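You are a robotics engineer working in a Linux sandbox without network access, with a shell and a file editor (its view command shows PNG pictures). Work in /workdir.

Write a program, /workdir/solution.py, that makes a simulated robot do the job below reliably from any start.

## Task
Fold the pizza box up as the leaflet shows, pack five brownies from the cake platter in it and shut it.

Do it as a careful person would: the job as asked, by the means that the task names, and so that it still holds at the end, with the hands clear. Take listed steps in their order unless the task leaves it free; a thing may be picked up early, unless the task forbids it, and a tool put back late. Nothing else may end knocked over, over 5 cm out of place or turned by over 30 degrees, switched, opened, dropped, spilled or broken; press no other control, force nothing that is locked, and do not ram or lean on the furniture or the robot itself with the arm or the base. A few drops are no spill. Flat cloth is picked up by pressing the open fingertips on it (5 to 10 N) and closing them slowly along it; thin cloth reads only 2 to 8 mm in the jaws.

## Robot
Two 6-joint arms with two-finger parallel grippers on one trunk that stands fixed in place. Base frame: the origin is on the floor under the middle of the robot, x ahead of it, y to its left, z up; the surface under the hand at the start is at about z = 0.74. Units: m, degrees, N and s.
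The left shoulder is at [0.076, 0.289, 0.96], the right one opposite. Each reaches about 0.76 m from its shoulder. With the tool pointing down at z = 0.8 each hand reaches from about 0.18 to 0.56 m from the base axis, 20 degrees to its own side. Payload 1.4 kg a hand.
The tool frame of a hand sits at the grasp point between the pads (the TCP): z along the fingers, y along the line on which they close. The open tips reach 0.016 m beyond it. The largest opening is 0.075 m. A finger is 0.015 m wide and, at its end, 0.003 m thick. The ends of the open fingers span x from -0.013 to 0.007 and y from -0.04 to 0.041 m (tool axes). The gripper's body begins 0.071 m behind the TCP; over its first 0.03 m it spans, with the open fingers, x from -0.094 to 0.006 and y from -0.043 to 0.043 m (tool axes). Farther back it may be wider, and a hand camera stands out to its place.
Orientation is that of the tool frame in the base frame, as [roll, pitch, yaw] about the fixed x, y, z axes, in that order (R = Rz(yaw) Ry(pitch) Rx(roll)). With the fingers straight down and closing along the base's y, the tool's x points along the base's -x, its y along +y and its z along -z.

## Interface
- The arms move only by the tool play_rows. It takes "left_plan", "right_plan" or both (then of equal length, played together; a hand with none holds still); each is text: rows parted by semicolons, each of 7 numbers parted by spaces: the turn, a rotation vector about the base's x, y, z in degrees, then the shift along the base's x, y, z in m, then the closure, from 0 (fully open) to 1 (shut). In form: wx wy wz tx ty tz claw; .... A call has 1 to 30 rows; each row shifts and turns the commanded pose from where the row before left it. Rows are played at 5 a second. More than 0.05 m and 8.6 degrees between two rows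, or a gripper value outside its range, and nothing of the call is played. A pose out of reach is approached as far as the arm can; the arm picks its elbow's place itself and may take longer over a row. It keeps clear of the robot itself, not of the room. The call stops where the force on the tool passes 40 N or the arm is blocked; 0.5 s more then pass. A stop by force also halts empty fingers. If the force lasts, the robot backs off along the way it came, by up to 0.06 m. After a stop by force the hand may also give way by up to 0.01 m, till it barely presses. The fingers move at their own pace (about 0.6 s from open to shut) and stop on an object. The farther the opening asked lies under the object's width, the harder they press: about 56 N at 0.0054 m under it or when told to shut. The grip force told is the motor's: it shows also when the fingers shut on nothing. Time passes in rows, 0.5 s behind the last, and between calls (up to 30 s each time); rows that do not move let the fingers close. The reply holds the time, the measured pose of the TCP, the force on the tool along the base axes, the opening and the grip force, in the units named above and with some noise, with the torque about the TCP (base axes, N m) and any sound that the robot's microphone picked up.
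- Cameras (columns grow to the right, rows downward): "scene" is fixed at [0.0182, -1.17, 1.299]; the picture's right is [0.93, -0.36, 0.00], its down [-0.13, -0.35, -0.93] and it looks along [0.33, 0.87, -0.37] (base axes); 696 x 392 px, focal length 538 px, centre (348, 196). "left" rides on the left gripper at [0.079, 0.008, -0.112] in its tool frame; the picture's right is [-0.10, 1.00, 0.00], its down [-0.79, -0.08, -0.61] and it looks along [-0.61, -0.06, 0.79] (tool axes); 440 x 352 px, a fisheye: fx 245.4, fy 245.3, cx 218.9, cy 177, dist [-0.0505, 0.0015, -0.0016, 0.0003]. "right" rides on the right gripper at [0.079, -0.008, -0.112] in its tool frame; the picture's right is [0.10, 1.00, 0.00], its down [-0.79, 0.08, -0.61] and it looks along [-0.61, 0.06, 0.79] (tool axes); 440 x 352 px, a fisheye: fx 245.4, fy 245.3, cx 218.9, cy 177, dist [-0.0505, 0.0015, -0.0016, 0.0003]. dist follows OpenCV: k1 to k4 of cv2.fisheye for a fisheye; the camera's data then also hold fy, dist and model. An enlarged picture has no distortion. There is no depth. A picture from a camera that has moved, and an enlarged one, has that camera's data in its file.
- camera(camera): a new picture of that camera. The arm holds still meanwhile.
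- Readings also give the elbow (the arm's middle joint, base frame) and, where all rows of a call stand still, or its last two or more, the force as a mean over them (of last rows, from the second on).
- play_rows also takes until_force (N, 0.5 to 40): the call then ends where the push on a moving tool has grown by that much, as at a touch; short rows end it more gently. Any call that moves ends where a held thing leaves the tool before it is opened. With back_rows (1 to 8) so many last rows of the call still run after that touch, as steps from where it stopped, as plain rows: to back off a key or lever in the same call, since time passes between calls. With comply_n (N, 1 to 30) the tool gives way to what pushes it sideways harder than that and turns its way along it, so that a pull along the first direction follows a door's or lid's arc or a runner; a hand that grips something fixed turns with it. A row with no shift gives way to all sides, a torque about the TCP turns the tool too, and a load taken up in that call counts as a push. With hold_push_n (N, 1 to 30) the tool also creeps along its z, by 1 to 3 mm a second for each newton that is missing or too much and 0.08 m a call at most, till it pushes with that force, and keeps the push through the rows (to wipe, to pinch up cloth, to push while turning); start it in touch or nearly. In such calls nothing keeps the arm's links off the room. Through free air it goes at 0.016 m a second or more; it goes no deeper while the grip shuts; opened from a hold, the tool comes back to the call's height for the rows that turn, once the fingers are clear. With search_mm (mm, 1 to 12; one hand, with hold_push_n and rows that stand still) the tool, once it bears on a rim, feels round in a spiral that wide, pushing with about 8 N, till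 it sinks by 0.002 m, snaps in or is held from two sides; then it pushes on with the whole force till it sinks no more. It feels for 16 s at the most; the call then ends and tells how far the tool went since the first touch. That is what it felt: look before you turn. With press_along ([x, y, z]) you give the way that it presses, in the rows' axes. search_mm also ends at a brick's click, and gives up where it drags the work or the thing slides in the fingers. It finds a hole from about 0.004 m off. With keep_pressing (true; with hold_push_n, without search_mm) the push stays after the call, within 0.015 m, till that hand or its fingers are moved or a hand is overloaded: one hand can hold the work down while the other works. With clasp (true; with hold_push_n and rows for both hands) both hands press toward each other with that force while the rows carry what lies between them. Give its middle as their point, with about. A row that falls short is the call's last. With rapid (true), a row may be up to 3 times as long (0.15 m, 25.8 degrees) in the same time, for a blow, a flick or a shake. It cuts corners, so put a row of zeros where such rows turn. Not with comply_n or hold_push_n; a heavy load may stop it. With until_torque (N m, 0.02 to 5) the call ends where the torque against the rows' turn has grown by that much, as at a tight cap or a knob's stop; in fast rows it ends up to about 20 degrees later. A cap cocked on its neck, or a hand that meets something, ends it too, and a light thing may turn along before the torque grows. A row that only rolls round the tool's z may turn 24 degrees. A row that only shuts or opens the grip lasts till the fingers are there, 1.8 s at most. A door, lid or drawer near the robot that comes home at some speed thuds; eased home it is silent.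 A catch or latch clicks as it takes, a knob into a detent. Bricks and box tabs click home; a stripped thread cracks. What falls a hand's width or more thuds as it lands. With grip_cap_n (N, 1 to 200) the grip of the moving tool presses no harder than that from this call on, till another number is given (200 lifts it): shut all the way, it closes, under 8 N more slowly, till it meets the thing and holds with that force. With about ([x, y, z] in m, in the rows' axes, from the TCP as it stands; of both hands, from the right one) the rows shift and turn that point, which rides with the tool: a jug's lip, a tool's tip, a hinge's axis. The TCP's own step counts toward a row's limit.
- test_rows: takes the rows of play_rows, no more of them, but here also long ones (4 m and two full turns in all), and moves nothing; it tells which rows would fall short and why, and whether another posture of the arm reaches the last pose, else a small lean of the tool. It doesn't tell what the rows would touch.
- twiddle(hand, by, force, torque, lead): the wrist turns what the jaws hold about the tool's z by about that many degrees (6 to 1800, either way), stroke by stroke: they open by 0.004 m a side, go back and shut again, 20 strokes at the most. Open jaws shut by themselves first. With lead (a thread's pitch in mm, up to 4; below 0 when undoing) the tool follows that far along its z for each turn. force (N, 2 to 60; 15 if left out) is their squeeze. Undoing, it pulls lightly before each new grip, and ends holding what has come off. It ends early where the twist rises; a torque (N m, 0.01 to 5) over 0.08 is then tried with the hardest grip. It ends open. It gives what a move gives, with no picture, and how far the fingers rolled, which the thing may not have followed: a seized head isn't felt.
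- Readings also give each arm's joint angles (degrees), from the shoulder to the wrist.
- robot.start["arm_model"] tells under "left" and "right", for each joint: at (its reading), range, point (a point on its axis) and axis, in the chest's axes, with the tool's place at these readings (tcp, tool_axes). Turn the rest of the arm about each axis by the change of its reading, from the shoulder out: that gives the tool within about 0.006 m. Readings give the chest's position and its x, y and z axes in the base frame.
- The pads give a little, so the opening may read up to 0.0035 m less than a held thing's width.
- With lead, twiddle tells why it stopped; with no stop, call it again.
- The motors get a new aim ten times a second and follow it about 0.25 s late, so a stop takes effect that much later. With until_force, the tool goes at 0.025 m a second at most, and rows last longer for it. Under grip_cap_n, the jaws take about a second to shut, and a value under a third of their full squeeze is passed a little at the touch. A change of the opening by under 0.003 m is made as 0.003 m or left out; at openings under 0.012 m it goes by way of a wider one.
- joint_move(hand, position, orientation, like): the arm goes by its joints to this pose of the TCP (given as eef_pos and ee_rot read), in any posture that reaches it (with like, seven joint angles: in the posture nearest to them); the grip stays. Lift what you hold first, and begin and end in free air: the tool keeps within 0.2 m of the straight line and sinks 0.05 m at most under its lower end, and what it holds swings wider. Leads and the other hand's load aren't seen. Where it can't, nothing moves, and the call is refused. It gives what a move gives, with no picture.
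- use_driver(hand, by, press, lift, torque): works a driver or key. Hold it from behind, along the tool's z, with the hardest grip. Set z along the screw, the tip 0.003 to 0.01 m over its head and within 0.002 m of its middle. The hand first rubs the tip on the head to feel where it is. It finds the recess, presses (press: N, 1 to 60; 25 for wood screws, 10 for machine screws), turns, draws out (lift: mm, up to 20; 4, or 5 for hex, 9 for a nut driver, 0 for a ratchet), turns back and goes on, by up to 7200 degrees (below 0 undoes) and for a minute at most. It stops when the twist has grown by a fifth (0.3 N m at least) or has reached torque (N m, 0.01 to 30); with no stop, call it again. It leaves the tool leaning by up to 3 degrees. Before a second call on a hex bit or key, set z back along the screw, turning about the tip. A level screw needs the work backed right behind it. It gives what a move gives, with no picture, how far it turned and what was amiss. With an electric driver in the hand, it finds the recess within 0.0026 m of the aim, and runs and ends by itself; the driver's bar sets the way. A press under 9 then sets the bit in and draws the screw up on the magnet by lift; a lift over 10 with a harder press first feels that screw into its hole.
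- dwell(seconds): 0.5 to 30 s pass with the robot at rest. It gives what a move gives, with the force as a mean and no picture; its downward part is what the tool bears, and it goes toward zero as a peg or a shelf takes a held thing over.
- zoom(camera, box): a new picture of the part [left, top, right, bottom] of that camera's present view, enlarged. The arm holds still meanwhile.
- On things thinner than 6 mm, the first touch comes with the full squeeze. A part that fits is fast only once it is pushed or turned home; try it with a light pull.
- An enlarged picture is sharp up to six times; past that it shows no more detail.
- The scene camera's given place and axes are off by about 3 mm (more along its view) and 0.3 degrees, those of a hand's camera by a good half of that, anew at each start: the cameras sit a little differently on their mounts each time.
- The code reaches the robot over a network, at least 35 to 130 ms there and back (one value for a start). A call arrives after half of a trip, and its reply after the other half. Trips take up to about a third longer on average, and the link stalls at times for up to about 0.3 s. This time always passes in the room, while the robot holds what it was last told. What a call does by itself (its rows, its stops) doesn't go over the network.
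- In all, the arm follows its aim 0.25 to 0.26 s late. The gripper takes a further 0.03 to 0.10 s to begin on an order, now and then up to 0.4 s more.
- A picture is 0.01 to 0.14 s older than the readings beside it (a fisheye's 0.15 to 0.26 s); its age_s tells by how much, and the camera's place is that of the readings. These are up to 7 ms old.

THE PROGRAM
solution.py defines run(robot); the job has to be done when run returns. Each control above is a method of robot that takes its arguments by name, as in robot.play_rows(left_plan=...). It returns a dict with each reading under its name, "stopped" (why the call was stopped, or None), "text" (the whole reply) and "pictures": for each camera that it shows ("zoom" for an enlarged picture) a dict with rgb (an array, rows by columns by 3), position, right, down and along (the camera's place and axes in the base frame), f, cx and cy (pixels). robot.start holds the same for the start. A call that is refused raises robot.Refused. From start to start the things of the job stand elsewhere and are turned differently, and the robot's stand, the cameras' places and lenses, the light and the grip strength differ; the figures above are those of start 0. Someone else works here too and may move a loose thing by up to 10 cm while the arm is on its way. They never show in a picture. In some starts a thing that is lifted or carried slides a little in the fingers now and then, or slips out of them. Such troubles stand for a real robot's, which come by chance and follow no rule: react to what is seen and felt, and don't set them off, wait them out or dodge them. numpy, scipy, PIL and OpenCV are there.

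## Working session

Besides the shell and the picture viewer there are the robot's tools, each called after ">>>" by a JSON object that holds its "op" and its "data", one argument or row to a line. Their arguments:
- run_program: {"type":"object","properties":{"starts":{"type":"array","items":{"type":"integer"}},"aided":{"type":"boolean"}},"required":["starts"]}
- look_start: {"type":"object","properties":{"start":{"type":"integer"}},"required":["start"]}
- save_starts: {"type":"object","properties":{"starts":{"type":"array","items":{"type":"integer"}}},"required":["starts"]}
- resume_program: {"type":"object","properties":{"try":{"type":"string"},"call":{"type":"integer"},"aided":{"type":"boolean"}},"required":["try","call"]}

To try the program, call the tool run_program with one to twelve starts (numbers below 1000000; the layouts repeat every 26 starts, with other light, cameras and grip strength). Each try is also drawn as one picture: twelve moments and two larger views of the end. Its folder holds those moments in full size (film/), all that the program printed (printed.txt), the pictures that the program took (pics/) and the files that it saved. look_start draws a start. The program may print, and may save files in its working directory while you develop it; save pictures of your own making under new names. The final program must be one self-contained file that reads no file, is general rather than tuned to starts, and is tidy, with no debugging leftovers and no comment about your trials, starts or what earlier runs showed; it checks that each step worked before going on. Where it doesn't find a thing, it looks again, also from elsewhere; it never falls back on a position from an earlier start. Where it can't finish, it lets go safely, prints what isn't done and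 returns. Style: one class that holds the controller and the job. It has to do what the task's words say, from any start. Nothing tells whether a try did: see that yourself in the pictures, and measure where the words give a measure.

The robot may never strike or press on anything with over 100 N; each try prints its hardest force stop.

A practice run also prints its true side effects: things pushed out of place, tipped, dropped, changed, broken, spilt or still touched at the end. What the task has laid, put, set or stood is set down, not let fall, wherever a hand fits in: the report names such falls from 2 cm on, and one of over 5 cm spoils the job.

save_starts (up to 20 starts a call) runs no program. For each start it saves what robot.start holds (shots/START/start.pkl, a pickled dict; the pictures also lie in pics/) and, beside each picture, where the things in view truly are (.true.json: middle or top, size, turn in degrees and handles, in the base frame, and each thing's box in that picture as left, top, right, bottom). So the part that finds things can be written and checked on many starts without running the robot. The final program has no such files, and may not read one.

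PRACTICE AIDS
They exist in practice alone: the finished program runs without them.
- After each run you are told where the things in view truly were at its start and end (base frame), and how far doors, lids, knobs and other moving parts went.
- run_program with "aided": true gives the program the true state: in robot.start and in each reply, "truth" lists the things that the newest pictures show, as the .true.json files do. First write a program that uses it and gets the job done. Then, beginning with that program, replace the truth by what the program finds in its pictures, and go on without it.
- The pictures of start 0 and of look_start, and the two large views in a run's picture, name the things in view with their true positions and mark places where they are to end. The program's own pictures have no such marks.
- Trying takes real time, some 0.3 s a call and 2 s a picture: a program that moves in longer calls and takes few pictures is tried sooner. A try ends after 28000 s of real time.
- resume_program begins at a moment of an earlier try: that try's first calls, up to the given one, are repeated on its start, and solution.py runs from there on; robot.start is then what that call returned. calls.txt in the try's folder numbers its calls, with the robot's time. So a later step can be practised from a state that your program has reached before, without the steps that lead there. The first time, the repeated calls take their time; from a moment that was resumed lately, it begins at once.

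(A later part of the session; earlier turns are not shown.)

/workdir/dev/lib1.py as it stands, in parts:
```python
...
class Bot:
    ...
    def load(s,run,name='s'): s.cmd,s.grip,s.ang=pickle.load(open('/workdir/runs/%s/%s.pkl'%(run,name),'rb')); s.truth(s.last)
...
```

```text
truly, at the start (base frame, m): pizza box middle [0.28, -0.1, 0.741], turned -169.0 degrees; brownie middle [0.515, -0.095, 0.757], turned -91.0 degrees; pizza box inside top [0.28, -0.102, 0.743], turned -169.0 degrees; brownie middle [0.514, -0.017, 0.757], turned -92.0 degrees; brownie middle [0.516, 0.06, 0.757], turned -87.0 degrees; brownie middle [0.515, -0.25, 0.757], turned -87.0 degrees; brownie middle [0.516, -0.172, 0.757], turned -88.0 degrees; pizza box inner wall middle [0.244, 0.081, 0.741], turned to 0.0 degrees (shut 90.0, open 0.0); pizza box wall top middle [0.249, 0.053, 0.741], turned to -0.0 degrees (shut 90.0, open 0.0); pizza box front wall middle [0.255, 0.025, 0.741], turned to -0.0 degrees (shut 90.0, open 0.0); pizza box left front ear middle [0.375, 0.049, 0.741], turned to -0.0 degrees (shut 90.0, open 0.0); pizza box back wall middle [0.305, -0.225, 0.741], turned to -0.0 degrees (shut 90.0, open 0.0); pizza box right front ear middle [0.135, 0.001, 0.741], turned to -0.0 degrees (shut 90.0, open 0.0); pizza box lid middle [0.329, -0.344, 0.741], turned to 0.0 degrees (shut 90.0, open 0.0); pizza box right back ear middle [0.185, -0.248, 0.741], turned to 0.0 degrees (shut 90.0, open 0.0); pizza box left back ear middle [0.424, -0.2, 0.741], turned to 0.0 degrees (shut 90.0, open 0.0)
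truly, at the end (base frame, m): pizza box middle [0.282, -0.1, 0.741], turned -169.0 degrees; brownie middle [0.33, -0.152, 0.753], turned 12.0 degrees; pizza box inside top [0.282, -0.102, 0.743], turned -169.0 degrees; brownie middle [0.255, -0.167, 0.753], turned -169.0 degrees; brownie middle [0.322, -0.103, 0.753], turned 11.0 degrees; brownie middle [0.247, -0.117, 0.753], turned 12.0 degrees; brownie middle [0.315, -0.054, 0.753], turned -169.0 degrees; pizza box lid flap middle [0.353, -0.46, 0.741], turned to 0.0 degrees (shut 90.0, open 0.0); pizza box lid middle [0.33, -0.344, 0.742], turned to -0.0 degrees (shut 90.0, open 0.0); pizza box right lid wing middle [0.221, -0.37, 0.742], turned to 0.0 degrees (shut 90.0, open 0.0); pizza box left lid wing middle [0.441, -0.326, 0.742], turned to 0.0 degrees (shut 90.0, open 0.0); pizza box back wall middle [0.307, -0.225, 0.741], turned to 0.0 degrees (shut 90.0, open 0.0); pizza box right back ear middle [0.187, -0.248, 0.742], turned to 0.0 degrees (shut 90.0, open 0.0); pizza box left back ear middle [0.426, -0.201, 0.742], turned to 0.0 degrees (shut 90.0, open 0.0); folded teal t-shirt middle [0.615, -0.43, 0.771], turned -89.0 degrees; yellow t-shirt middle [0.623, 0.359, 0.773], its own corners (two of the hem, then the upper outer ends) [[0.608, 0.316, 0.741], [0.603, 0.37, 0.741], [0.604, 0.458, 0.741], [0.675, 0.314, 0.741]], the middle of its top edge [0.625, 0.389, 0.797], 19% lying open
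truly, parts that move: pizza box inner wall turns from 90 (shut) to 0 (open) degrees: 0 at the start, 0 to 0 on the way, -0 at the end; pizza box wall top turns from 90 (shut) to 0 (open) degrees: -0 at the start, -0 to -0 on the way, -0 at the end; pizza box front wall turns from 90 (shut) to 0 (open) degrees: -0 at the start, -0 to -0 on the way, 0 at the end; pizza box left front ear turns from 90 (shut) to 0 (open) degrees: -0 at the start, -0 to -0 on the way, 0 at the end; pizza box back wall turns from 90 (shut) to 0 (open) degrees: -0 at the start, -0 to -0 on the way, 0 at the end; pizza box right front ear turns from 90 (shut) to 0 (open) degrees: -0 at the start, -0 to -0 on the way, 0 at the end; pizza box lid turns from 90 (shut) to 0 (open) degrees: 0 at the start, 0 to 0 on the way, -0 at the end; pizza box right back ear turns from 90 (shut) to 0 (open) degrees: 0 at the start, 0 to 0 on the way, 0 at the end
stage1 #17 t23; packed #154 t234; MARK stop #154 t234 ; MARK end #156 t238 ;

start 33: the program ran to its end; ended at 198 s after 132 calls; force stops 0; side effects: none; picture: runs/103_start33/film.png
truly, at the start (base frame, m): pizza box middle [0.446, 0.147, 0.741], turned 180.0 degrees; brownie middle [0.666, -0.022, 0.757], turned -88.0 degrees; pizza box inside top [0.446, 0.146, 0.743], turned 180.0 degrees; brownie middle [0.664, 0.133, 0.757], turned -92.0 degrees; brownie middle [0.666, 0.21, 0.757], turned -87.0 degrees; brownie middle [0.665, -0.1, 0.757], turned -87.0 degrees; brownie middle [0.665, 0.055, 0.757], turned -91.0 degrees; pizza box right side middle [0.324, 0.147, 0.741], turned to 0.0 degrees (shut 90.0, open 0.0); pizza box right front ear middle [0.324, 0.275, 0.741], turned to -0.0 degrees (shut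 90.0, open 0.0); pizza box right back ear middle [0.324, 0.021, 0.741], turned to 0.0 degrees (shut 90.0, open 0.0); pizza box front wall middle [0.447, 0.275, 0.741], turned to -0.0 degrees (shut 90.0, open 0.0); pizza box wall top middle [0.447, 0.303, 0.741], turned to -0.0 degrees (shut 90.0, open 0.0); pizza box back wall middle [0.446, 0.02, 0.741], turned to -0.0 degrees (shut 90.0, open 0.0); pizza box inner wall middle [0.447, 0.332, 0.741], turned to 0.0 degrees (shut 90.0, open 0.0); pizza box lid flap middle [0.446, -0.22, 0.741], turned to 0.0 degrees (shut 90.0, open 0.0); pizza box left side middle [0.568, 0.147, 0.741], turned to 0.0 degrees (shut 90.0, open 0.0)
truly, at the end (base frame, m): pizza box middle [0.446, 0.147, 0.741], turned 180.0 degrees; brownie middle [0.483, 0.089, 0.753], turned 1.0 degrees; pizza box inside top [0.446, 0.146, 0.743], turned 180.0 degrees; brownie middle [0.411, 0.094, 0.753], turned -180.0 degrees; brownie middle [0.488, 0.14, 0.753], turned -180.0 degrees; brownie middle [0.408, 0.144, 0.753], turned -180.0 degrees; brownie middle [0.486, 0.188, 0.753], turned -180.0 degrees; pizza box right front ear middle [0.324, 0.275, 0.742], turned to 0.0 degrees (shut 90.0, open 0.0); pizza box inner wall middle [0.447, 0.332, 0.741], turned to -0.0 degrees (shut 90.0, open 0.0); pizza box wall top middle [0.447, 0.303, 0.741], turned to -0.0 degrees (shut 90.0, open 0.0); pizza box front wall middle [0.447, 0.275, 0.741], turned to 0.0 degrees (shut 90.0, open 0.0); pizza box lid flap middle [0.446, -0.22, 0.741], turned to 0.0 degrees (shut 90.0, open 0.0); pizza box right side middle [0.324, 0.147, 0.741], turned to 0.0 degrees (shut 90.0, open 0.0); pizza box left front ear middle [0.569, 0.274, 0.742], turned to -0.0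 degrees (shut 90.0, open 0.0); pizza box right lid wing middle [0.334, -0.105, 0.741], turned to 0.0 degrees (shut 90.0, open 0.0)
truly, parts that move: pizza box right side turns from 90 (shut) to 0 (open) degrees: 0 at the start, 0 to 0 on the way, 0 at the end; pizza box right front ear turns from 90 (shut) to 0 (open) degrees: -0 at the start, -0 to -0 on the way, 0 at the end; pizza box right back ear turns from 90 (shut) to 0 (open) degrees: 0 at the start, 0 to 0 on the way, 0 at the end; pizza box front wall turns from 90 (shut) to 0 (open) degrees: -0 at the start, -0 to -0 on the way, 0 at the end; pizza box wall top turns from 90 (shut) to 0 (open) degrees: -0 at the start, -0 to -0 on the way, -0 at the end; pizza box back wall turns from 90 (shut) to 0 (open) degrees: -0 at the start, -0 to -0 on the way, 0 at the end; pizza box inner wall turns from 90 (shut) to 0 (open) degrees: 0 at the start, 0 to 0 on the way, -0 at the end; pizza box lid flap turns from 90 (shut) to 0 (open) degrees: 0 at the start, 0 to 0 on the way, 0 at the end
stage1 #17 t22; packed #130 t195; MARK stop #130 t195 ; MARK end #132 t198 ;

start 34: the program ran to its end; ended at 230 s after 155 calls; force stops 0; side effects: brownie broken; picture: runs/103_start34/film.png
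truly, at the start (base frame, m): pizza box middle [0.287, -0.085, 0.741], turned 171.0 degrees; brownie middle [0.514, -0.017, 0.757], turned -92.0 degrees; pizza box inside top [0.286, -0.087, 0.743], turned 171.0 degrees; brownie middle [0.515, -0.095, 0.757], turned -91.0 degrees; brownie middle [0.516, 0.06, 0.757], turned -87.0 degrees; brownie middle [0.516, -0.172, 0.757], turned -88.0 degrees; brownie middle [0.515, -0.25, 0.757], turned -87.0 degrees; pizza box wall top middle [0.311, 0.069, 0.741], turned to -0.0 degrees (shut 90.0, open 0.0); pizza box front wall middle [0.306, 0.04, 0.741], turned to -0.0 degrees (shut 90.0, open 0.0); pizza box inner wall middle [0.315, 0.097, 0.741], turned to 0.0 degrees (shut 90.0, open 0.0); pizza box right front ear middle [0.186, 0.06, 0.741], turned to -0.0 degrees (shut 90.0, open 0.0); pizza box back wall middle [0.267, -0.211, 0.741], turned to -0.0 degrees (shut 90.0, open 0.0); pizza box left back ear middle [0.387, -0.23, 0.741], turned to 0.0 degrees (shut 90.0, open 0.0); pizza box lid middle [0.248, -0.332, 0.741], turned to 0.0 degrees (shut 90.0, open 0.0); pizza box left front ear middle [0.427, 0.022, 0.741], turned to -0.0 degrees (shut 90.0, open 0.0); pizza box right side middle [0.166, -0.066, 0.741], turned to 0.0 degrees (shut 90.0, open 0.0)
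truly, at the end (base frame, m): pizza box middle [0.286, -0.085, 0.741], turned 171.0 degrees; brownie middle [0.316, -0.153, 0.753], turned -9.0 degrees; pizza box inside top [0.285, -0.087, 0.743], turned 171.0 degrees; brownie middle [0.335, -0.043, 0.753], turned 82.0 degrees; brownie middle [0.24, -0.127, 0.753], turned -9.0 degrees; brownie middle [0.325, -0.1, 0.753], turned -9.0 degrees; brownie middle [0.249, -0.076, 0.753], turned 170.0 degrees; pizza box lid flap middle [0.229, -0.448, 0.741], turned to 0.0 degrees (shut 90.0, open 0.0); pizza box left lid wing middle [0.358, -0.352, 0.742], turned to 0.0 degrees (shut 90.0, open 0.0); pizza box lid middle [0.247, -0.331, 0.741], turned to -0.0 degrees (shut 90.0, open 0.0); pizza box right lid wing middle [0.136, -0.318, 0.741], turned to -0.0 degrees (shut 90.0, open 0.0); pizza box left back ear middle [0.387, -0.229, 0.742], turned to 0.0 degrees (shut 90.0, open 0.0); pizza box back wall middle [0.266, -0.211, 0.741], turned to 0.0 degrees (shut 90.0, open 0.0); folded teal t-shirt middle [0.615, -0.43, 0.771], turned -89.0 degrees; folded blue t-shirt middle [0.625, -0.426, 0.75], turned -91.0 degrees; yellow t-shirt middle [0.623, 0.359, 0.773], its own corners (two of the hem, then the upper outer ends) [[0.608, 0.316, 0.741], [0.603, 0.37, 0.741], [0.604, 0.458, 0.741], [0.675, 0.314, 0.741]], the middle of its top edge [0.625, 0.389, 0.797], 19% lying open
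truly, parts that move: pizza box wall top turns from 90 (shut) to 0 (open) degrees: -0 at the start, -0 to -0 on the way, -0 at the end; pizza box front wall turns from 90 (shut) to 0 (open) degrees: -0 at the start, -0 to -0 on the way, 0 at the end; pizza box inner wall turns from 90 (shut) to 0 (open) degrees: 0 at the start, 0 to 0 on the way, -0 at the end; pizza box right front ear turns from 90 (shut) to 0 (open) degrees: -0 at the start, -0 to -0 on the way, 0 at the end; pizza box back wall turns from 90 (shut) to 0 (open) degrees: -0 at the start, -0 to -0 on the way, 0 at the end; pizza box left back ear turns from 90 (shut) to 0 (open) degrees: 0 at the start, 0 to 0 on the way, 0 at the end; pizza box lid turns from 90 (shut) to 0 (open) degrees: 0 at the start, 0 to 0 on the way, -0 at the end; pizza box left front ear turns from 90 (shut) to 0 (open) degrees: -0 at the start, -0 to -0 on the way, 0 at the end
stage1 #17 t22; packed #153 t226; MARK stop #153 t226 ; MARK end #155 t230 ;

start 35: the program ran to its end; ended at 217 s after 149 calls; force stops 0; side effects: brownie broken; brownie broken; picture: runs/103_start35/film.png
truly, at the start (base frame, m): pizza box middle [0.357, 0.06, 0.741], turned -178.0 degrees; brownie middle [0.565, 0.055, 0.757], turned -91.0 degrees; pizza box inside top [0.357, 0.058, 0.743], turned -178.0 degrees; brownie middle [0.564, 0.133, 0.757], turned -92.0 degrees; brownie middle [0.565, -0.1, 0.757], turned -87.0 degrees; brownie middle [0.566, -0.022, 0.757], turned -88.0 degrees; brownie middle [0.566, 0.21, 0.757], turned -87.0 degrees; pizza box front wall middle [0.352, 0.187, 0.741], turned to -0.0 degrees (shut 90.0, open 0.0); pizza box right front ear middle [0.23, 0.183, 0.741], turned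 to -0.0 degrees (shut 90.0, open 0.0); pizza box wall top middle [0.351, 0.216, 0.741], turned to -0.0 degrees (shut 90.0, open 0.0); pizza box inner wall middle [0.35, 0.244, 0.741], turned to 0.0 degrees (shut 90.0, open 0.0); pizza box right side middle [0.235, 0.055, 0.741], turned to 0.0 degrees (shut 90.0, open 0.0); pizza box lid flap middle [0.372, -0.306, 0.741], turned to 0.0 degrees (shut 90.0, open 0.0); pizza box left front ear middle [0.474, 0.192, 0.741], turned to -0.0 degrees (shut 90.0, open 0.0); pizza box left side middle [0.479, 0.065, 0.741], turned to 0.0 degrees (shut 90.0, open 0.0); pizza box back wall middle [0.362, -0.067, 0.741], turned to -0.0 degrees (shut 90.0, open 0.0)
truly, at the end (base frame, m): pizza box middle [0.358, 0.06, 0.741], turned -178.0 degrees; brownie middle [0.4, 0.007, 0.753], turned 2.0 degrees; pizza box inside top [0.358, 0.058, 0.743], turned -178.0 degrees; brownie middle [0.32, -0.006, 0.753], turned 2.0 degrees; brownie middle [0.398, 0.055, 0.753], turned -178.0 degrees; brownie middle [0.321, 0.056, 0.753], turned -178.0 degrees; brownie middle [0.399, 0.106, 0.753], turned -178.0 degrees; pizza box lid flap middle [0.372, -0.306, 0.741], turned to 0.0 degrees (shut 90.0, open 0.0); pizza box inner wall middle [0.351, 0.244, 0.742], turned to -0.0 degrees (shut 90.0, open 0.0); pizza box wall top middle [0.352, 0.216, 0.742], turned to -0.0 degrees (shut 90.0, open 0.0); pizza box right lid wing middle [0.255, -0.197, 0.741], turned to 0.0 degrees (shut 90.0, open 0.0); pizza box front wall middle [0.353, 0.187, 0.742], turned to 0.0 degrees (shut 90.0, open 0.0); pizza box lid middle [0.367, -0.189, 0.741], turned to -0.0 degrees (shut 90.0, open 0.0); pizza box right front ear middle [0.231, 0.183, 0.742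], turned to 0.0 degrees (shut 90.0, open 0.0); pizza box left front ear middle [0.475, 0.192, 0.742], turned to 0.0 degrees (shut 90.0, open 0.0); pizza box left lid wing middle [0.48, -0.188, 0.742], turned to 0.0 degrees (shut 90.0, open 0.0)
truly, parts that move: pizza box front wall turns from 90 (shut) to 0 (open) degrees: -0 at the start, -0 to -0 on the way, 0 at the end; pizza box right front ear turns from 90 (shut) to 0 (open) degrees: -0 at the start, -0 to -0 on the way, 0 at the end; pizza box wall top turns from 90 (shut) to 0 (open) degrees: -0 at the start, -0 to -0 on the way, -0 at the end; pizza box inner wall turns from 90 (shut) to 0 (open) degrees: 0 at the start, 0 to 0 on the way, -0 at the end; pizza box right side turns from 90 (shut) to 0 (open) degrees: 0 at the start, 0 to 0 on the way, 0 at the end; pizza box lid flap turns from 90 (shut) to 0 (open) degrees: 0 at the start, 0 to 0 on the way, 0 at the end; pizza box left front ear turns from 90 (shut) to 0 (open) degrees: -0 at the start, -0 to -0 on the way, 0 at the end; pizza box left side turns from 90 (shut) to 0 (open) degrees: 0 at the start, 0 to 0 on the way, 0 at the end
stage1 #17 t22; packed #147 t213; MARK stop #147 t213 ; MARK end #149 t217 ;

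start 93: the program ran to its end; ended at 197 s after 130 calls; force stops 0; side effects: none; picture: runs/103_start93/film.png
truly, at the start (base frame, m): pizza box middle [0.395, 0.103, 0.741], turned 157.0 degrees; brownie middle [0.615, 0.005, 0.757], turned -91.0 degrees; pizza box inside top [0.394, 0.101, 0.743], turned 157.0 degrees; brownie middle [0.616, 0.16, 0.757], turned -87.0 degrees; brownie middle [0.614, 0.083, 0.757], turned -92.0 degrees; brownie middle [0.616, -0.072, 0.757], turned -88.0 degrees; brownie middle [0.615, -0.15, 0.757], turned -87.0 degrees; pizza box lid middle [0.299, -0.127, 0.741], turned to -0.0 degrees (shut 90.0, open 0.0); pizza box right side middle [0.282, 0.15, 0.741], turned to 0.0 degrees (shut 90.0, open 0.0); pizza box right front ear middle [0.331, 0.268, 0.741], turned to -0.0 degrees (shut 90.0, open 0.0); pizza box left lid wing middle [0.402, -0.173, 0.741], turned to 0.0 degrees (shut 90.0, open 0.0); pizza box lid flap middle [0.254, -0.236, 0.741], turned to 0.0 degrees (shut 90.0, open 0.0); pizza box right lid wing middle [0.194, -0.088, 0.741], turned to 0.0 degrees (shut 90.0, open 0.0); pizza box back wall middle [0.346, -0.015, 0.741], turned to -0.0 degrees (shut 90.0, open 0.0); pizza box right back ear middle [0.233, 0.033, 0.741], turned to 0.0 degrees (shut 90.0, open 0.0); pizza box front wall middle [0.443, 0.221, 0.741], turned to -0.0 degrees (shut 90.0, open 0.0)
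truly, at the end (base frame, m): pizza box middle [0.398, 0.103, 0.741], turned 158.0 degrees; brownie middle [0.409, 0.034, 0.753], turned -22.0 degrees; pizza box inside top [0.397, 0.101, 0.743], turned 158.0 degrees; brownie middle [0.338, 0.069, 0.753], turned -22.0 degrees; brownie middle [0.428, 0.078, 0.753], turned 156.0 degrees; brownie middle [0.359, 0.116, 0.753], turned 158.0 degrees; brownie middle [0.452, 0.123, 0.753], turned -22.0 degrees; pizza box right front ear middle [0.334, 0.267, 0.742], turned to 0.0 degrees (shut 90.0, open 0.0); pizza box lid flap middle [0.258, -0.236, 0.742], turned to 0.0 degrees (shut 90.0, open 0.0); pizza box inner wall middle [0.468, 0.273, 0.742], turned to -0.0 degrees (shut 90.0, open 0.0); pizza box wall top middle [0.457, 0.247, 0.742], turned to -0.0 degrees (shut 90.0, open 0.0); pizza box front wall middle [0.446, 0.22, 0.742], turned to 0.0 degrees (shut 90.0, open 0.0); pizza box right side middle [0.285, 0.149, 0.742], turned to 0.0 degrees (shut 90.0, open 0.0); pizza box left lid wing middle [0.405, -0.174, 0.742], turned to 0.0 degrees (shut 90.0, open 0.0); pizza box lid middle [0.303, -0.128, 0.742], turned to -0.0 degrees (shut 90.0, open 0.0); pizza box left front ear middle [0.559, 0.174, 0.742], turned to 0.0 degrees (shut 90.0, open 0.0)
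truly, parts that move: pizza box lid turns from 90 (shut) to 0 (open) degrees: -0 at the start, -0 to -0 on the way, -0 at the end; pizza box right side turns from 90 (shut) to 0 (open) degrees: 0 at the start, 0 to 0 on the way, 0 at the end; pizza box right front ear turns from 90 (shut) to 0 (open) degrees: -0 at the start, -0 to -0 on the way, 0 at the end; pizza box left lid wing turns from 90 (shut) to 0 (open) degrees: 0 at the start, 0 to 0 on the way, 0 at the end; pizza box lid flap turns from 90 (shut) to 0 (open) degrees: 0 at the start, 0 to 0 on the way, 0 at the end; pizza box right lid wing turns from 90 (shut) to 0 (open) degrees: 0 at the start, 0 to 0 on the way, -0 at the end; pizza box back wall turns from 90 (shut) to 0 (open) degrees: -0 at the start, -0 to -0 on the way, 0 at the end; pizza box right back ear turns from 90 (shut) to 0 (open) degrees: 0 at the start, 0 to 0 on the way, 0 at the end
stage1 #17 t23; packed #128 t192; MARK stop #128 t192 ; MARK end #130 t197 ;

start 98: the program ran to its end; ended at 200 s after 135 calls; force stops 0; side effects: none; picture: runs/103_start98/film.png
truly, at the start (base frame, m): pizza box middle [0.376, 0.053, 0.741], turned -179.0 degrees; brownie middle [0.615, -0.15, 0.757], turned -87.0 degrees; pizza box inside top [0.376, 0.051, 0.743], turned -179.0 degrees; brownie middle [0.616, 0.16, 0.757], turned -87.0 degrees; brownie middle [0.616, -0.072, 0.757], turned -88.0 degrees; brownie middle [0.614, 0.083, 0.757], turned -92.0 degrees; brownie middle [0.615, 0.005, 0.757], turned -91.0 degrees; pizza box right front ear middle [0.251, 0.178, 0.741], turned to -0.0 degrees (shut 90.0, open 0.0); pizza box front wall middle [0.373, 0.18, 0.741], turned to -0.0 degrees (shut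 90.0, open 0.0); pizza box wall top middle [0.373, 0.209, 0.741], turned to -0.0 degrees (shut 90.0, open 0.0); pizza box inner wall middle [0.372, 0.237, 0.741], turned to 0.0 degrees (shut 90.0, open 0.0); pizza box right side middle [0.254, 0.05, 0.741], turned to 0.0 degrees (shut 90.0, open 0.0); pizza box lid flap middle [0.382, -0.314, 0.741], turned to 0.0 degrees (shut 90.0, open 0.0); pizza box left front ear middle [0.495, 0.182, 0.741], turned to -0.0 degrees (shut 90.0, open 0.0); pizza box left side middle [0.498, 0.055, 0.741], turned to 0.0 degrees (shut 90.0, open 0.0); pizza box right back ear middle [0.256, -0.076, 0.741], turned to 0.0 degrees (shut 90.0, open 0.0)
truly, at the end (base frame, m): pizza box middle [0.378, 0.053, 0.741], turned -179.0 degrees; brownie middle [0.411, -0.003, 0.753], turned 1.0 degrees; pizza box inside top [0.378, 0.051, 0.743], turned -179.0 degrees; brownie middle [0.336, -0.014, 0.753], turned 2.0 degrees; brownie middle [0.419, 0.052, 0.753], turned -179.0 degrees; brownie middle [0.339, 0.051, 0.753], turned -179.0 degrees; brownie middle [0.419, 0.1, 0.753], turned -179.0 degrees; pizza box lid flap middle [0.384, -0.314, 0.741], turned to 0.0 degrees (shut 90.0, open 0.0); pizza box inner wall middle [0.374, 0.238, 0.742], turned to -0.0 degrees (shut 90.0, open 0.0); pizza box wall top middle [0.375, 0.209, 0.742], turned to -0.0 degrees (shut 90.0, open 0.0); pizza box right lid wing middle [0.27, -0.202, 0.742], turned to -0.0 degrees (shut 90.0, open 0.0); pizza box right front ear middle [0.253, 0.178, 0.742], turned to 0.0 degrees (shut 90.0, open 0.0); pizza box front wall middle [0.375, 0.18, 0.742], turned to 0.0 degrees (shut 90.0, open 0.0); pizza box lid middle [0.382, -0.196, 0.742], turned to -0.0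 degrees (shut 90.0, open 0.0); pizza box left front ear middle [0.497, 0.183, 0.742], turned to -0.0 degrees (shut 90.0, open 0.0); pizza box left lid wing middle [0.494, -0.197, 0.742], turned to 0.0 degrees (shut 90.0, open 0.0)
truly, parts that move: pizza box right front ear turns from 90 (shut) to 0 (open) degrees: -0 at the start, -0 to -0 on the way, 0 at the end; pizza box front wall turns from 90 (shut) to 0 (open) degrees: -0 at the start, -0 to -0 on the way, 0 at the end; pizza box wall top turns from 90 (shut) to 0 (open) degrees: -0 at the start, -0 to -0 on the way, -0 at the end; pizza box inner wall turns from 90 (shut) to 0 (open) degrees: 0 at the start, 0 to 0 on the way, -0 at the end; pizza box right side turns from 90 (shut) to 0 (open) degrees: 0 at the start, 0 to 0 on the way, 0 at the end; pizza box lid flap turns from 90 (shut) to 0 (open) degrees: 0 at the start, 0 to 0 on the way, 0 at the end; pizza box left front ear turns from 90 (shut) to 0 (open) degrees: -0 at the start, -0 to -0 on the way, -0 at the end; pizza box left side turns from 90 (shut) to 0 (open) degrees: 0 at the start, 0 to 0 on the way, 0 at the end
stage1 #17 t22; packed #133 t196; MARK stop #133 t196 ; MARK end #135 t200 ;
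```

```bash
cd /workdir; cat /tmp/gr.py; cat dev/lg.sh; W=200 dev/lg.sh 103 31 17 141 | head -150
```

```text
import pickle,numpy as np,glob,re
tot=0;ev=[]
for d in sorted(glob.glob('/workdir/runs/09[0-9]_start*')+glob.glob('/workdir/runs/10[0-9]_start*')):
  try: T=pickle.load(open(d+'/trace.pkl','rb'))
  except Exception: continue
  st={}
  for n,name,k,r in T:
    if name!='play_rows': continue
    for h in ('left','right'):
      if h+'_plan' not in k: continue
      rows=[x.split() for x in k[h+'_plan'].split(';')]; cl={x[6] for x in rows}
      w,g=r[h+'_grip_width']*1e3,r[h+'_gripper_force']
      if k.get('grip_cap_n',99)<5 and cl=={'1.00000'} and 30<w<50: st[h]=[(n,w,g,len(rows),r['time_s'])]; 
      elif h in st and cl=={'1.00000'}: st[h].append((n,w,g,len(rows),r['time_s']))
      elif h in st:
        s=st.pop(h); tot+=1; s=[x for x in s if x[1]>25]
        if s and (s[0][1]-min(x[1] for x in s)>1.2 or max(x[2] for x in s)>5): ev.append((d[-11:],h[0],s))
print(tot,len(ev))
for d,h,s in ev: print(d,h,s[0][0],' '.join('%.1f/%.0f'%(x[1],x[2]) for x in s))
#!/bin/bash
# lg.sh RUN START FROM TO [regex]: compact log
awk -v a=$3 -v b=$4 '/^#[0-9]+ /{n=substr($1,2)+0} n>=a&&n<=b' /workdir/runs/$1_start$2/log.txt | grep -E "${5:-.}" | sed -E 's/ g[0-9]{2} / /g; s/ g0 / /g; s/ w0.0//g; s/ w7[45]\.[0-9]//g; s/(left|right) hand out of reach.*(would meet the|joint) ([a-z0-9]+).*short by ([0-9.]+) m.*/OOR \3 \4/; s/ t[0-9]+ / /; s/:[0-9]+//; s/ cpu.*//; s/[a-zA-Z]+~-?[01]\(-?[012]\)±[0-9]+ ?//g; s/ +/ /g' | cut -c1-${W:-150}
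#17 survey SEE r ok 0.97 145 est 422,-8,1.3 
MARK stage1 #17 
EDGES table 0.224 platter 0.574 loose [[ 610.9 96.7 0. 8.8]
 [ 609.9 -206.9 6. 8.7]
 [ 611.4 -129.7 0. 8.6]
 [ 608.7 26.3 0. 8.8]
 [ 609.7 -47.1 -6. 7.4]]
#18 park |r -131,-438,223 F1,-0,-0 
#19 overhead |l -6,108,228 F1,0,1 
#21 overhead |l -88,109,224 F-0,0,-0 
#23 park |l -109,461,225 F1,0,0 
#24 overhead |r -10,-91,228 F1,-1,0 
#26 overhead |r -95,-89,224 F-1,0,0 
#28 pick |r 175,-201,121 w72.0 F-2,-0,-0 
#30 pick |r 187,-205,53 w72.0 F-1,1,0 
#32 pick |r 189,-204,47 w72.0 F-1,-1,1 
#33 pick |r 191,-205,13 w72.0 F-1,1,3 
#34 set_jaws |r 193,-206,13 w41.4 g3 F0,1,2 
#35 set_jaws |r 193,-207,13 w41.4 g3 F0,0,3 
#36 pick |r 184,-208,29 w41.4 g3 F-1,1,-1 
#37 pick |r 189,-204,40 w41.4 g4 F-1,-0,-0 
#38 carry |r 158,-88,44 w41.4 g3 F-3,-1,-1 
#39 carry |r 163,-86,100 w41.4 g3 F-0,-1,0 
#40 carry |r 37,-48,86 w41.4 g3 F3,1,-1 
#41 carry |r 38,-46,89 w41.4 g3 F1,-1,-1 
#42 place |r 37,-45,11 w41.4 g3 F0,-1,0 
#43 place |r 40,-51,9 w41.3 g2 F1,2,3 
#44 set_jaws B429,-3,1.0 |r 35,-52,10 w62.1 F1,1,3 
#45 place |r 37,-59,84 w62.2 F0,-0,-1 
#46 look_in |r -24,-25,185 F1,0,-1 
#47 look_in SEE r ok 0.98 181 est 423,-6,0.8 
#48 pick |r 172,-121,126 w71.4 F-1,-0,-0 
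#50 pick |r 179,-125,51 w71.4 F-2,-1,1 
#52 pick |r 180,-128,48 w71.4 F-3,-1,0 
#53 pick |r 183,-124,14 w71.4 F1,0,0 
#54 set_jaws |r 184,-124,12 w42.9 g2 F0,0,2 
#56 set_jaws |r 183,-126,11 w41.8 g1 F-1,-1,1 
#56 set_jaws |r 183,-126,11 w41.8 g1 F-1,-1,1 
#57 pick |r 180,-127,35 w41.1 F-0,-1,-1 
#58 set_jaws |r 180,-126,36 w70.1 F0,0,0 
#59 pick |r 180,-127,77 w70.1 F-1,0,-1 
#60 pick |r 171,-125,120 w70.1 F-2,0,0 
#62 pick |r 178,-128,53 w70.1 F0,0,0 
#64 pick |r 176,-130,42 w70.1 F-2,-0,-0 
#65 pick |r 181,-128,49 w70.1 F1,-0,0 
#66 pick |r 177,-129,10 w70.1 F-1,-0,-0 
#67 set_jaws |r 179,-128,9 w37.0 g3 F-1,0,2 
#68 set_jaws |r 179,-128,10 w41.3 g1 F1,0,2 
#69 pick |r 176,-129,32 w41.8 g3 F2,0,0 
#70 pick |r 177,-130,36 w41.8 g2 F-0,-0,-1 
#71 carry |r 155,-87,44 w41.6 g2 F-2,-1,-0 
#72 carry |r 157,-87,85 w41.8 g3 F-0,-0,-1 
#74 carry |r -38,-44,91 w41.8 g2 F1,1,-0 
#74 carry |r -38,-44,91 w41.8 g2 F1,1,-0 
#75 place |r -40,-44,12 w41.4 g2 F1,-1,1 
#76 place |r -39,-56,9 w41.4 g2 F0,1,2 
#77 set_jaws |r -40,-57,8 w61.4 F0,0,0 
#78 place |r -43,-59,86 w61.4 F-1,-1,-1 
#79 look_in |r -24,-24,192 F-1,-1,-1 
#80 look_in SEE r ok 0.97 184 est 424,-6,0.7 
#81 pick |r 167,-45,130 w71.5 F-2,-1,1 
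#83 pick |r 179,-49,52 w71.5 F-1,0,-0 
#85 pick |r 181,-48,53 w71.5 F-3,-0,-0 
#86 pick |r 182,-46,17 w71.5 F-0,1,1 
#87 set_jaws |r 181,-48,14 w41.4 g3 F-0,-1,1 
#88 set_jaws |r 181,-48,14 w41.4 g2 F-0,-1,1 
#89 pick |r 176,-50,35 w41.4 g2 F-1,-1,-1 
#90 pick |r 182,-48,45 w41.4 g3 F0,0,-1 
#91 carry |r 159,12,46 w41.4 g2 F-3,-1,-1 
#92 carry |r 158,12,86 w41.4 g3 F-2,1,-1 
#93 carry |r 41,11,96 w41.4 g3 F3,0,-0 
#94 place |r 41,13,19 w41.4 g3 F1,0,0 
#95 place |r 40,-6,10 w41.4 g2 F0,1,2 
#96 set_jaws |r 39,-7,9 w61.4 F1,1,1 
#97 place |r 40,-8,90 w61.4 F1,0,-1 
#98 look_in |r -22,-22,189 F0,1,-1 
#99 look_in SEE r ok 0.98 182 est 424,-6,0.7 
#100 park |r -126,-443,228 F2,0,1 
#101 pick |l 164,31,121 w69.0 F0,-1,-1 
#103 pick |l 185,31,53 w69.0 F-2,1,1 
#105 pick |l 189,30,52 w69.0 F0,-1,0 
#106 pick |l 190,31,16 w69.0 F-0,-0,1 
#107 set_jaws |l 189,33,12 w41.1 g3 F-2,2,1 
#108 set_jaws |l 189,33,12 w41.1 g3 F-2,1,1 
#109 pick |l 186,35,33 w41.1 g3 F-0,0,-1 
#110 pick |l 189,29,46 w41.1 g3 F3,-3,-1 
#111 carry |l 160,13,46 w41.1 g3 F-3,1,-1 
#112 carry |l 159,14,87 w41.1 g3 F-1,1,-1 
#113 carry |l -37,12,94 w41.1 g4 F2,-1,-1 
#114 place |l -43,13,13 w41.1 g3 F-1,0,-0 
#115 place |l -44,-6,9 w41.1 g3 F-0,1,-0 
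#116 set_jaws |l -44,-6,8 w62.1 F-0,1,0 
#117 place |l -41,-7,86 w62.1 F0,1,-0 
#118 look_in |l -25,25,191 F-2,2,-1 
#119 look_in SEE l ok 0.97 208 est 425,-8,0.9 
#120 pick |l 181,113,126 w71.0 F-2,1,0 
#122 pick |l 188,115,58 w71.0 F-0,0,-0 
#123 pick |l 184,114,48 w71.0 F-2,-0,0 
#125 pick |l 184,113,46 w71.0 F-1,1,-1 
#126 pick |l 190,110,50 w71.0 F-0,0,0 
#127 pick |l 192,109,18 w71.0 F-0,0,1 
#128 set_jaws |l 192,109,15 w41.0 g3 F0,0,1 
#129 set_jaws |l 193,108,16 w41.0 g3 F1,-1,2 
#130 pick |l 189,111,39 w41.0 g2 F0,0,0 
#131 carry |l 164,55,50 w41.0 g3 F-0,0,0 
#132 carry |l 161,54,89 w41.0 g3 F-1,-0,-1 
#133 carry |l 42,55,96 w41.0 g3 F2,-1,-0 
#134 place |l 38,55,15 w41.0 g4 F0,-0,1 
#135 place |l 38,43,11 w41.0 g3 F1,1,1 
#136 set_jaws |l 37,43,10 w62.1 F-1,0,1 
#137 place |l 39,42,88 w62.1 F1,-0,-1 
#138 look_in |l -23,22,190 w72.6 F1,-0,-0 
#139 look_in SEE l ok 0.97 207 est 425,-9,1.0 
MARK packed #139 
MARK stop #139 
#140 retire |l -24,23,191 w72.6 F0,1,-1 |r -134,-438,228 F-1,-0,-1 
#141 park |l -114,464,228 w72.6 F1,1,1 
MARK end #141 
```

```bash
cd /workdir; cat > /tmp/gr2.py <<'E'
import pickle,numpy as np,glob,sys
for d in sorted(glob.glob('/workdir/runs/%s_start*'%sys.argv[1])):
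  T=pickle.load(open(d+'/trace.pkl','rb'))
  st={}; print(d[-11:])
  for n,name,k,r in T:
    if name!='play_rows': continue
    for h in ('left','right'):
      if h+'_plan' not in k: continue
      rows=[x.split() for x in k[h+'_plan'].split(';')]; cl=float(rows[-1][6])
      w,g=r[h+'_grip_width']*1e3,r[h+'_gripper_force']
      if k.get('grip_cap_n',99)<5 and cl>0.99: st[h]=[(n,w,g)]
      elif h in st and cl>0.3: st[h].append((n,w,g))
      elif h in st:
        s=st.pop(h); print('   ',h[0],s[0][0],' '.join('%.1f/%.1f'%x[1:] for x in s), '| open z=%.0f'%((r[h+'_eef_pos'][2]-.74)*1e3))
E
python3 /tmp/gr2.py 103
```

```text
103_start26
    r 34 41.0/4.0 41.0/3.5 41.0/3.6 41.0/2.9 41.0/3.3 41.0/3.2 41.0/3.3 41.0/3.7 41.0/3.3 | open z=21
    r 54 41.9/3.2 41.9/2.3 41.9/2.5 41.9/3.0 41.9/2.7 41.7/2.8 41.7/2.6 41.7/2.5 41.9/3.3 | open z=22
    r 74 39.5/5.3 41.7/1.2 41.9/3.1 41.9/1.9 41.9/2.0 41.9/2.3 41.9/2.3 41.9/2.4 41.9/2.2 | open z=21
    l 94 41.0/3.3 41.0/3.5 41.0/3.0 41.0/3.9 41.0/3.1 41.0/3.2 41.0/3.6 41.0/3.2 | open z=24
    l 113 41.1/3.6 41.1/3.6 41.1/3.1 41.1/3.9 41.1/3.6 41.1/3.4 41.1/3.9 41.1/3.3 | open z=20
103_start27
    r 34 39.2/8.9 41.8/2.8 41.8/2.1 41.8/2.1 41.8/2.4 41.8/2.3 41.8/2.6 41.8/2.5 41.4/2.2 | open z=27
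    r 55 42.1/2.7 41.0/3.3 41.0/3.4 41.0/3.5 41.0/3.0 41.0/3.4 41.0/4.1 41.0/3.4 | open z=29
    l 74 42.1/2.7 40.3/4.0 40.3/4.4 40.3/4.3 40.3/4.2 40.3/4.6 40.3/4.4 40.3/4.0 40.3/4.8 | open z=26
    l 95 42.1/2.6 41.8/1.0 41.4/2.2 41.8/2.2 41.8/2.8 41.8/2.6 41.8/2.7 41.8/2.8 41.8/2.9 41.4/1.2 | open z=25
    l 115 42.1/3.3 42.1/0.1 41.4/0.1 | open z=59
    l 127 37.4/3.4 41.8/0.7 41.8/0.6 | open z=52
    l 139 38.5/2.5 41.8/1.0 41.8/1.2 | open z=59
    l 164 36.7/2.8 41.0/0.6 41.0/1.6 41.4/2.5 41.4/2.6 41.4/2.5 41.4/2.4 41.4/2.7 41.4/2.5 41.4/1.5 41.0/0.8 | open z=34
103_start28
    r 34 42.8/2.9 39.6/6.3 40.0/7.3 40.0/6.0 40.0/6.3 40.0/6.1 40.0/6.6 40.0/6.8 40.0/6.2 | open z=20
    r 54 42.5/2.9 41.4/4.5 41.4/3.8 41.4/4.2 41.4/4.2 41.4/4.3 41.4/3.9 41.4/3.7 41.4/4.6 | open z=20
    r 73 42.8/3.0 39.2/6.9 40.7/5.3 40.7/4.7 40.7/4.7 40.7/4.8 40.7/4.9 40.7/4.2 40.7/4.5 40.7/5.1 | open z=21
    r 93 42.8/3.3 41.0/5.1 40.7/5.2 40.7/4.2 40.7/4.3 40.7/4.0 40.7/4.6 40.7/4.5 40.7/4.6 40.7/5.1 | open z=19
    l 114 41.8/3.9 41.8/3.7 41.8/3.5 41.8/4.0 41.8/4.0 41.8/3.9 41.8/3.8 41.8/3.8 41.8/3.5 41.8/4.2 | open z=17
103_start29
    r 34 42.8/2.4 41.9/0.1 41.8/0.0 41.8/1.0 | open z=54
    r 46 39.5/3.0 42.7/0.0 39.7/0.1 | open z=54
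    r 57 36.0/4.1 41.0/0.4 41.4/2.5 41.3/2.2 41.5/3.2 41.5/2.8 41.0/0.3 | open z=25
    r 74 37.6/3.0 33.2/9.0 41.9/2.1 41.9/2.3 41.9/2.1 41.8/1.1 | open z=26
    r 90 37.4/3.5 41.9/2.9 41.9/3.0 41.9/3.1 41.9/2.6 41.9/2.5 41.6/1.2 41.8/2.6 | open z=21
    r 108 42.7/2.4 41.9/2.3 42.0/2.5 42.0/2.4 42.0/2.7 42.0/2.9 42.0/3.0 42.0/2.7 42.0/2.5 42.0/3.2 | open z=22
    r 128 41.9/2.7 41.9/2.5 41.9/2.3 41.9/3.0 41.9/2.7 41.9/2.8 41.9/2.5 41.9/2.4 41.9/2.4 | open z=22
    l 149 41.0/3.1 41.0/3.5 41.0/3.0 41.0/3.4 41.0/3.1 41.0/3.6 41.0/3.0 41.0/3.2 | open z=24
    l 170 40.9/3.3 40.9/3.7 40.9/3.6 40.9/3.7 40.9/3.2 40.9/2.7 40.9/3.3 40.9/3.0 40.9/3.0 | open z=24
103_start30
    r 35 41.2/4.1 41.2/4.7 41.2/4.2 41.2/3.6 41.2/3.4 41.2/4.2 41.2/3.6 41.2/3.1 41.2/3.7 41.2/2.9 | open z=26
    r 55 41.2/3.7 41.2/4.1 41.2/3.7 41.2/3.8 41.2/3.9 41.2/3.4 41.2/4.0 41.2/3.5 41.3/3.7 | open z=31
    l 75 41.2/3.6 41.2/3.1 41.2/3.6 41.2/3.7 41.2/3.6 41.2/3.4 41.2/3.5 41.2/3.9 41.3/3.7 | open z=16
    l 95 42.6/2.6 41.4/4.2 41.3/4.2 41.3/3.7 41.3/3.1 41.3/3.9 41.3/3.5 41.3/3.5 41.3/3.9 41.3/3.9 | open z=18
    l 115 42.8/2.7 39.5/5.7 40.7/4.0 40.7/4.0 40.7/4.2 40.7/4.3 40.7/3.6 40.7/4.3 40.7/3.7 40.7/4.3 | open z=20
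103_start31
    r 34 41.4/3.4 41.4/3.2 41.4/2.8 41.4/3.5 41.4/3.2 41.4/2.6 41.4/3.0 41.4/2.7 41.4/2.7 41.3/2.4 | open z=23
    r 54 42.9/1.7 41.8/0.1 41.8/1.0 41.1/0.0 | open z=55
    r 67 37.0/2.7 41.3/0.9 41.8/3.2 41.8/2.5 41.6/2.4 41.8/3.0 41.8/2.6 41.8/2.4 41.4/2.0 41.4/2.4 | open z=24
    r 87 41.4/2.9 41.4/2.0 41.4/2.4 41.4/2.8 41.4/2.5 41.4/2.8 41.4/2.7 41.4/2.8 41.4/2.4 | open z=24
    l 107 41.1/3.2 41.1/3.4 41.1/3.1 41.1/3.0 41.1/2.8 41.1/2.7 41.1/4.0 41.1/3.0 41.1/3.2 | open z=25
    l 128 41.0/3.3 41.0/3.4 41.0/2.2 41.0/3.3 41.0/3.2 41.0/3.2 41.0/3.5 41.0/3.4 | open z=28
103_start32
    r 36 45.8/3.1 39.0/7.0 41.4/5.0 41.4/2.9 41.4/3.3 41.4/3.3 41.4/3.2 41.4/3.5 41.4/3.7 | open z=21
    r 55 45.8/2.8 40.9/4.6 40.9/3.7 40.9/4.6 40.9/4.2 40.9/4.4 40.9/4.9 40.9/4.5 40.9/4.1 | open z=21
    r 76 44.6/2.5 39.7/6.0 39.7/5.4 39.7/5.5 39.7/5.6 39.7/5.9 39.7/6.0 39.7/5.8 39.7/5.9 | open z=22
    r 95 44.5/2.5 40.3/5.1 40.3/4.9 40.3/5.5 40.3/5.4 40.3/4.9 40.3/5.3 40.3/5.0 40.3/5.1 | open z=22
    l 117 42.8/2.5 41.0/0.2 41.2/1.1 41.2/1.3 41.0/0.0 | open z=71
    l 143 41.4/2.3 41.4/2.1 41.6/3.2 41.6/3.8 41.6/3.1 41.6/2.9 41.6/3.7 41.4/1.7 | open z=32
103_start33
    r 34 43.0/2.4 39.8/6.0 39.8/5.8 39.8/6.1 39.8/6.0 39.8/6.1 39.8/5.7 39.8/6.3 39.8/5.7 39.8/6.0 39.8/6.2 | open z=18
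    l 59 43.5/1.8 41.3/4.5 41.3/4.5 41.3/4.6 41.3/4.0 41.3/4.4 41.3/3.6 41.3/3.9 41.3/3.9 41.3/3.6 | open z=30
    l 81 41.5/3.9 41.5/4.0 41.5/4.0 41.5/3.7 41.5/4.0 41.5/3.5 41.5/3.8 41.5/3.5 41.5/4.1 | open z=24
    l 100 41.7/3.7 41.7/3.8 41.7/3.0 41.7/3.6 41.7/3.2 41.7/3.5 41.7/4.0 41.7/3.6 | open z=26
    l 119 42.3/3.2 41.8/3.8 41.8/3.5 41.8/3.5 41.8/3.7 41.8/3.4 41.8/3.7 41.8/4.0 | open z=24
103_start34
    r 34 42.0/3.8 42.0/3.2 42.0/3.0 42.0/2.7 42.0/3.0 42.0/3.2 42.0/3.0 42.0/3.4 | open z=20
    r 53 42.6/2.4 40.3/4.5 41.2/0.5 41.5/1.5 41.2/0.9 | open z=53
    r 72 44.9/1.9 40.9/4.1 40.9/4.0 40.9/4.4 40.9/4.3 40.9/4.7 40.9/4.1 40.9/3.6 40.9/4.6 | open z=19
    r 91 42.6/3.3 41.2/4.4 41.2/3.8 41.2/4.0 41.2/3.3 41.2/3.6 41.2/3.7 41.2/4.1 41.2/4.4 41.2/4.9 | open z=22
    l 113 43.5/2.1 41.2/3.5 41.2/4.3 41.2/4.0 41.2/3.7 41.2/3.9 41.2/3.8 41.2/3.9 41.2/3.9 | open z=31
    r 141 43.2/3.1 40.9/3.8 40.9/4.7 40.9/4.4 40.9/4.6 40.9/4.7 40.9/4.5 40.9/4.5 40.9/5.4 | open z=21
103_start35
    r 35 42.5/3.0 39.4/6.0 35.1/17.3 41.7/1.4 41.7/1.8 41.7/1.4 41.7/1.3 41.7/2.0 41.7/1.9 41.3/0.7 | open z=24
    r 57 42.5/2.7 42.1/0.7 40.2/4.7 40.2/4.1 40.2/4.7 40.2/4.7 40.2/4.8 40.2/4.5 40.2/4.9 40.2/4.8 | open z=22
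    l 78 41.0/3.4 41.0/3.1 41.0/3.7 41.0/3.7 41.0/3.7 41.0/3.7 41.0/3.8 41.0/3.2 41.0/3.9 | open z=24
    l 99 41.0/3.6 41.0/4.0 41.0/3.8 41.0/3.8 41.0/3.4 41.0/4.1 41.0/3.5 41.0/3.5 41.0/3.7 | open z=26
    l 121 42.5/2.3 39.4/5.5 34.3/13.8 41.3/0.9 | open z=55
    l 134 37.1/3.9 41.3/0.9 41.7/2.9 41.7/2.9 41.7/2.5 41.3/2.0 41.7/2.3 41.7/2.8 41.3/1.0 41.3/0.9 | open z=24
103_start93
    r 35 43.5/2.3 41.3/4.6 41.3/3.3 41.3/3.8 41.3/4.1 41.3/3.7 41.3/4.1 41.3/3.9 41.3/4.1 41.0/3.0 | open z=18
    r 55 42.7/2.5 41.6/2.4 41.8/3.0 41.8/3.2 41.8/3.3 41.8/3.2 41.8/3.4 41.6/3.0 41.6/3.7 41.6/2.5 | open z=19
    l 76 40.8/3.8 40.8/3.2 40.8/3.4 40.8/3.2 40.8/3.6 40.8/3.7 40.8/3.4 40.8/3.8 40.8/3.7 | open z=23
    l 97 41.3/3.1 41.3/3.4 41.3/3.3 41.3/2.9 41.3/2.6 41.3/2.6 41.3/2.7 41.3/2.9 | open z=23
    l 116 41.3/3.4 41.3/3.0 41.3/2.5 41.3/3.2 41.3/3.2 41.3/2.7 41.3/3.4 41.3/3.3 41.3/3.5 | open z=30
103_start98
    r 34 42.1/2.9 42.1/2.6 42.1/2.5 42.1/2.7 42.1/3.0 42.1/2.7 42.1/2.7 42.1/2.1 42.1/2.4 | open z=18
    r 56 41.9/2.7 42.1/2.7 41.9/2.6 41.9/2.7 41.9/2.4 41.9/2.4 41.9/2.8 41.9/3.2 41.9/2.7 | open z=17
    l 79 41.1/3.3 41.1/3.3 41.1/3.2 41.1/2.9 41.1/2.9 41.1/3.0 41.1/3.2 41.1/3.0 | open z=22
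    l 98 41.1/3.3 41.1/2.8 41.1/2.7 41.1/3.2 41.1/2.7 41.1/3.2 41.1/3.2 41.1/3.0 41.1/2.9 41.1/3.2 | open z=24
    l 121 41.9/3.0 41.9/2.8 41.9/2.4 41.9/2.7 41.9/2.1 41.9/3.4 41.9/2.8 41.9/2.6 41.9/2.4 | open z=26
```

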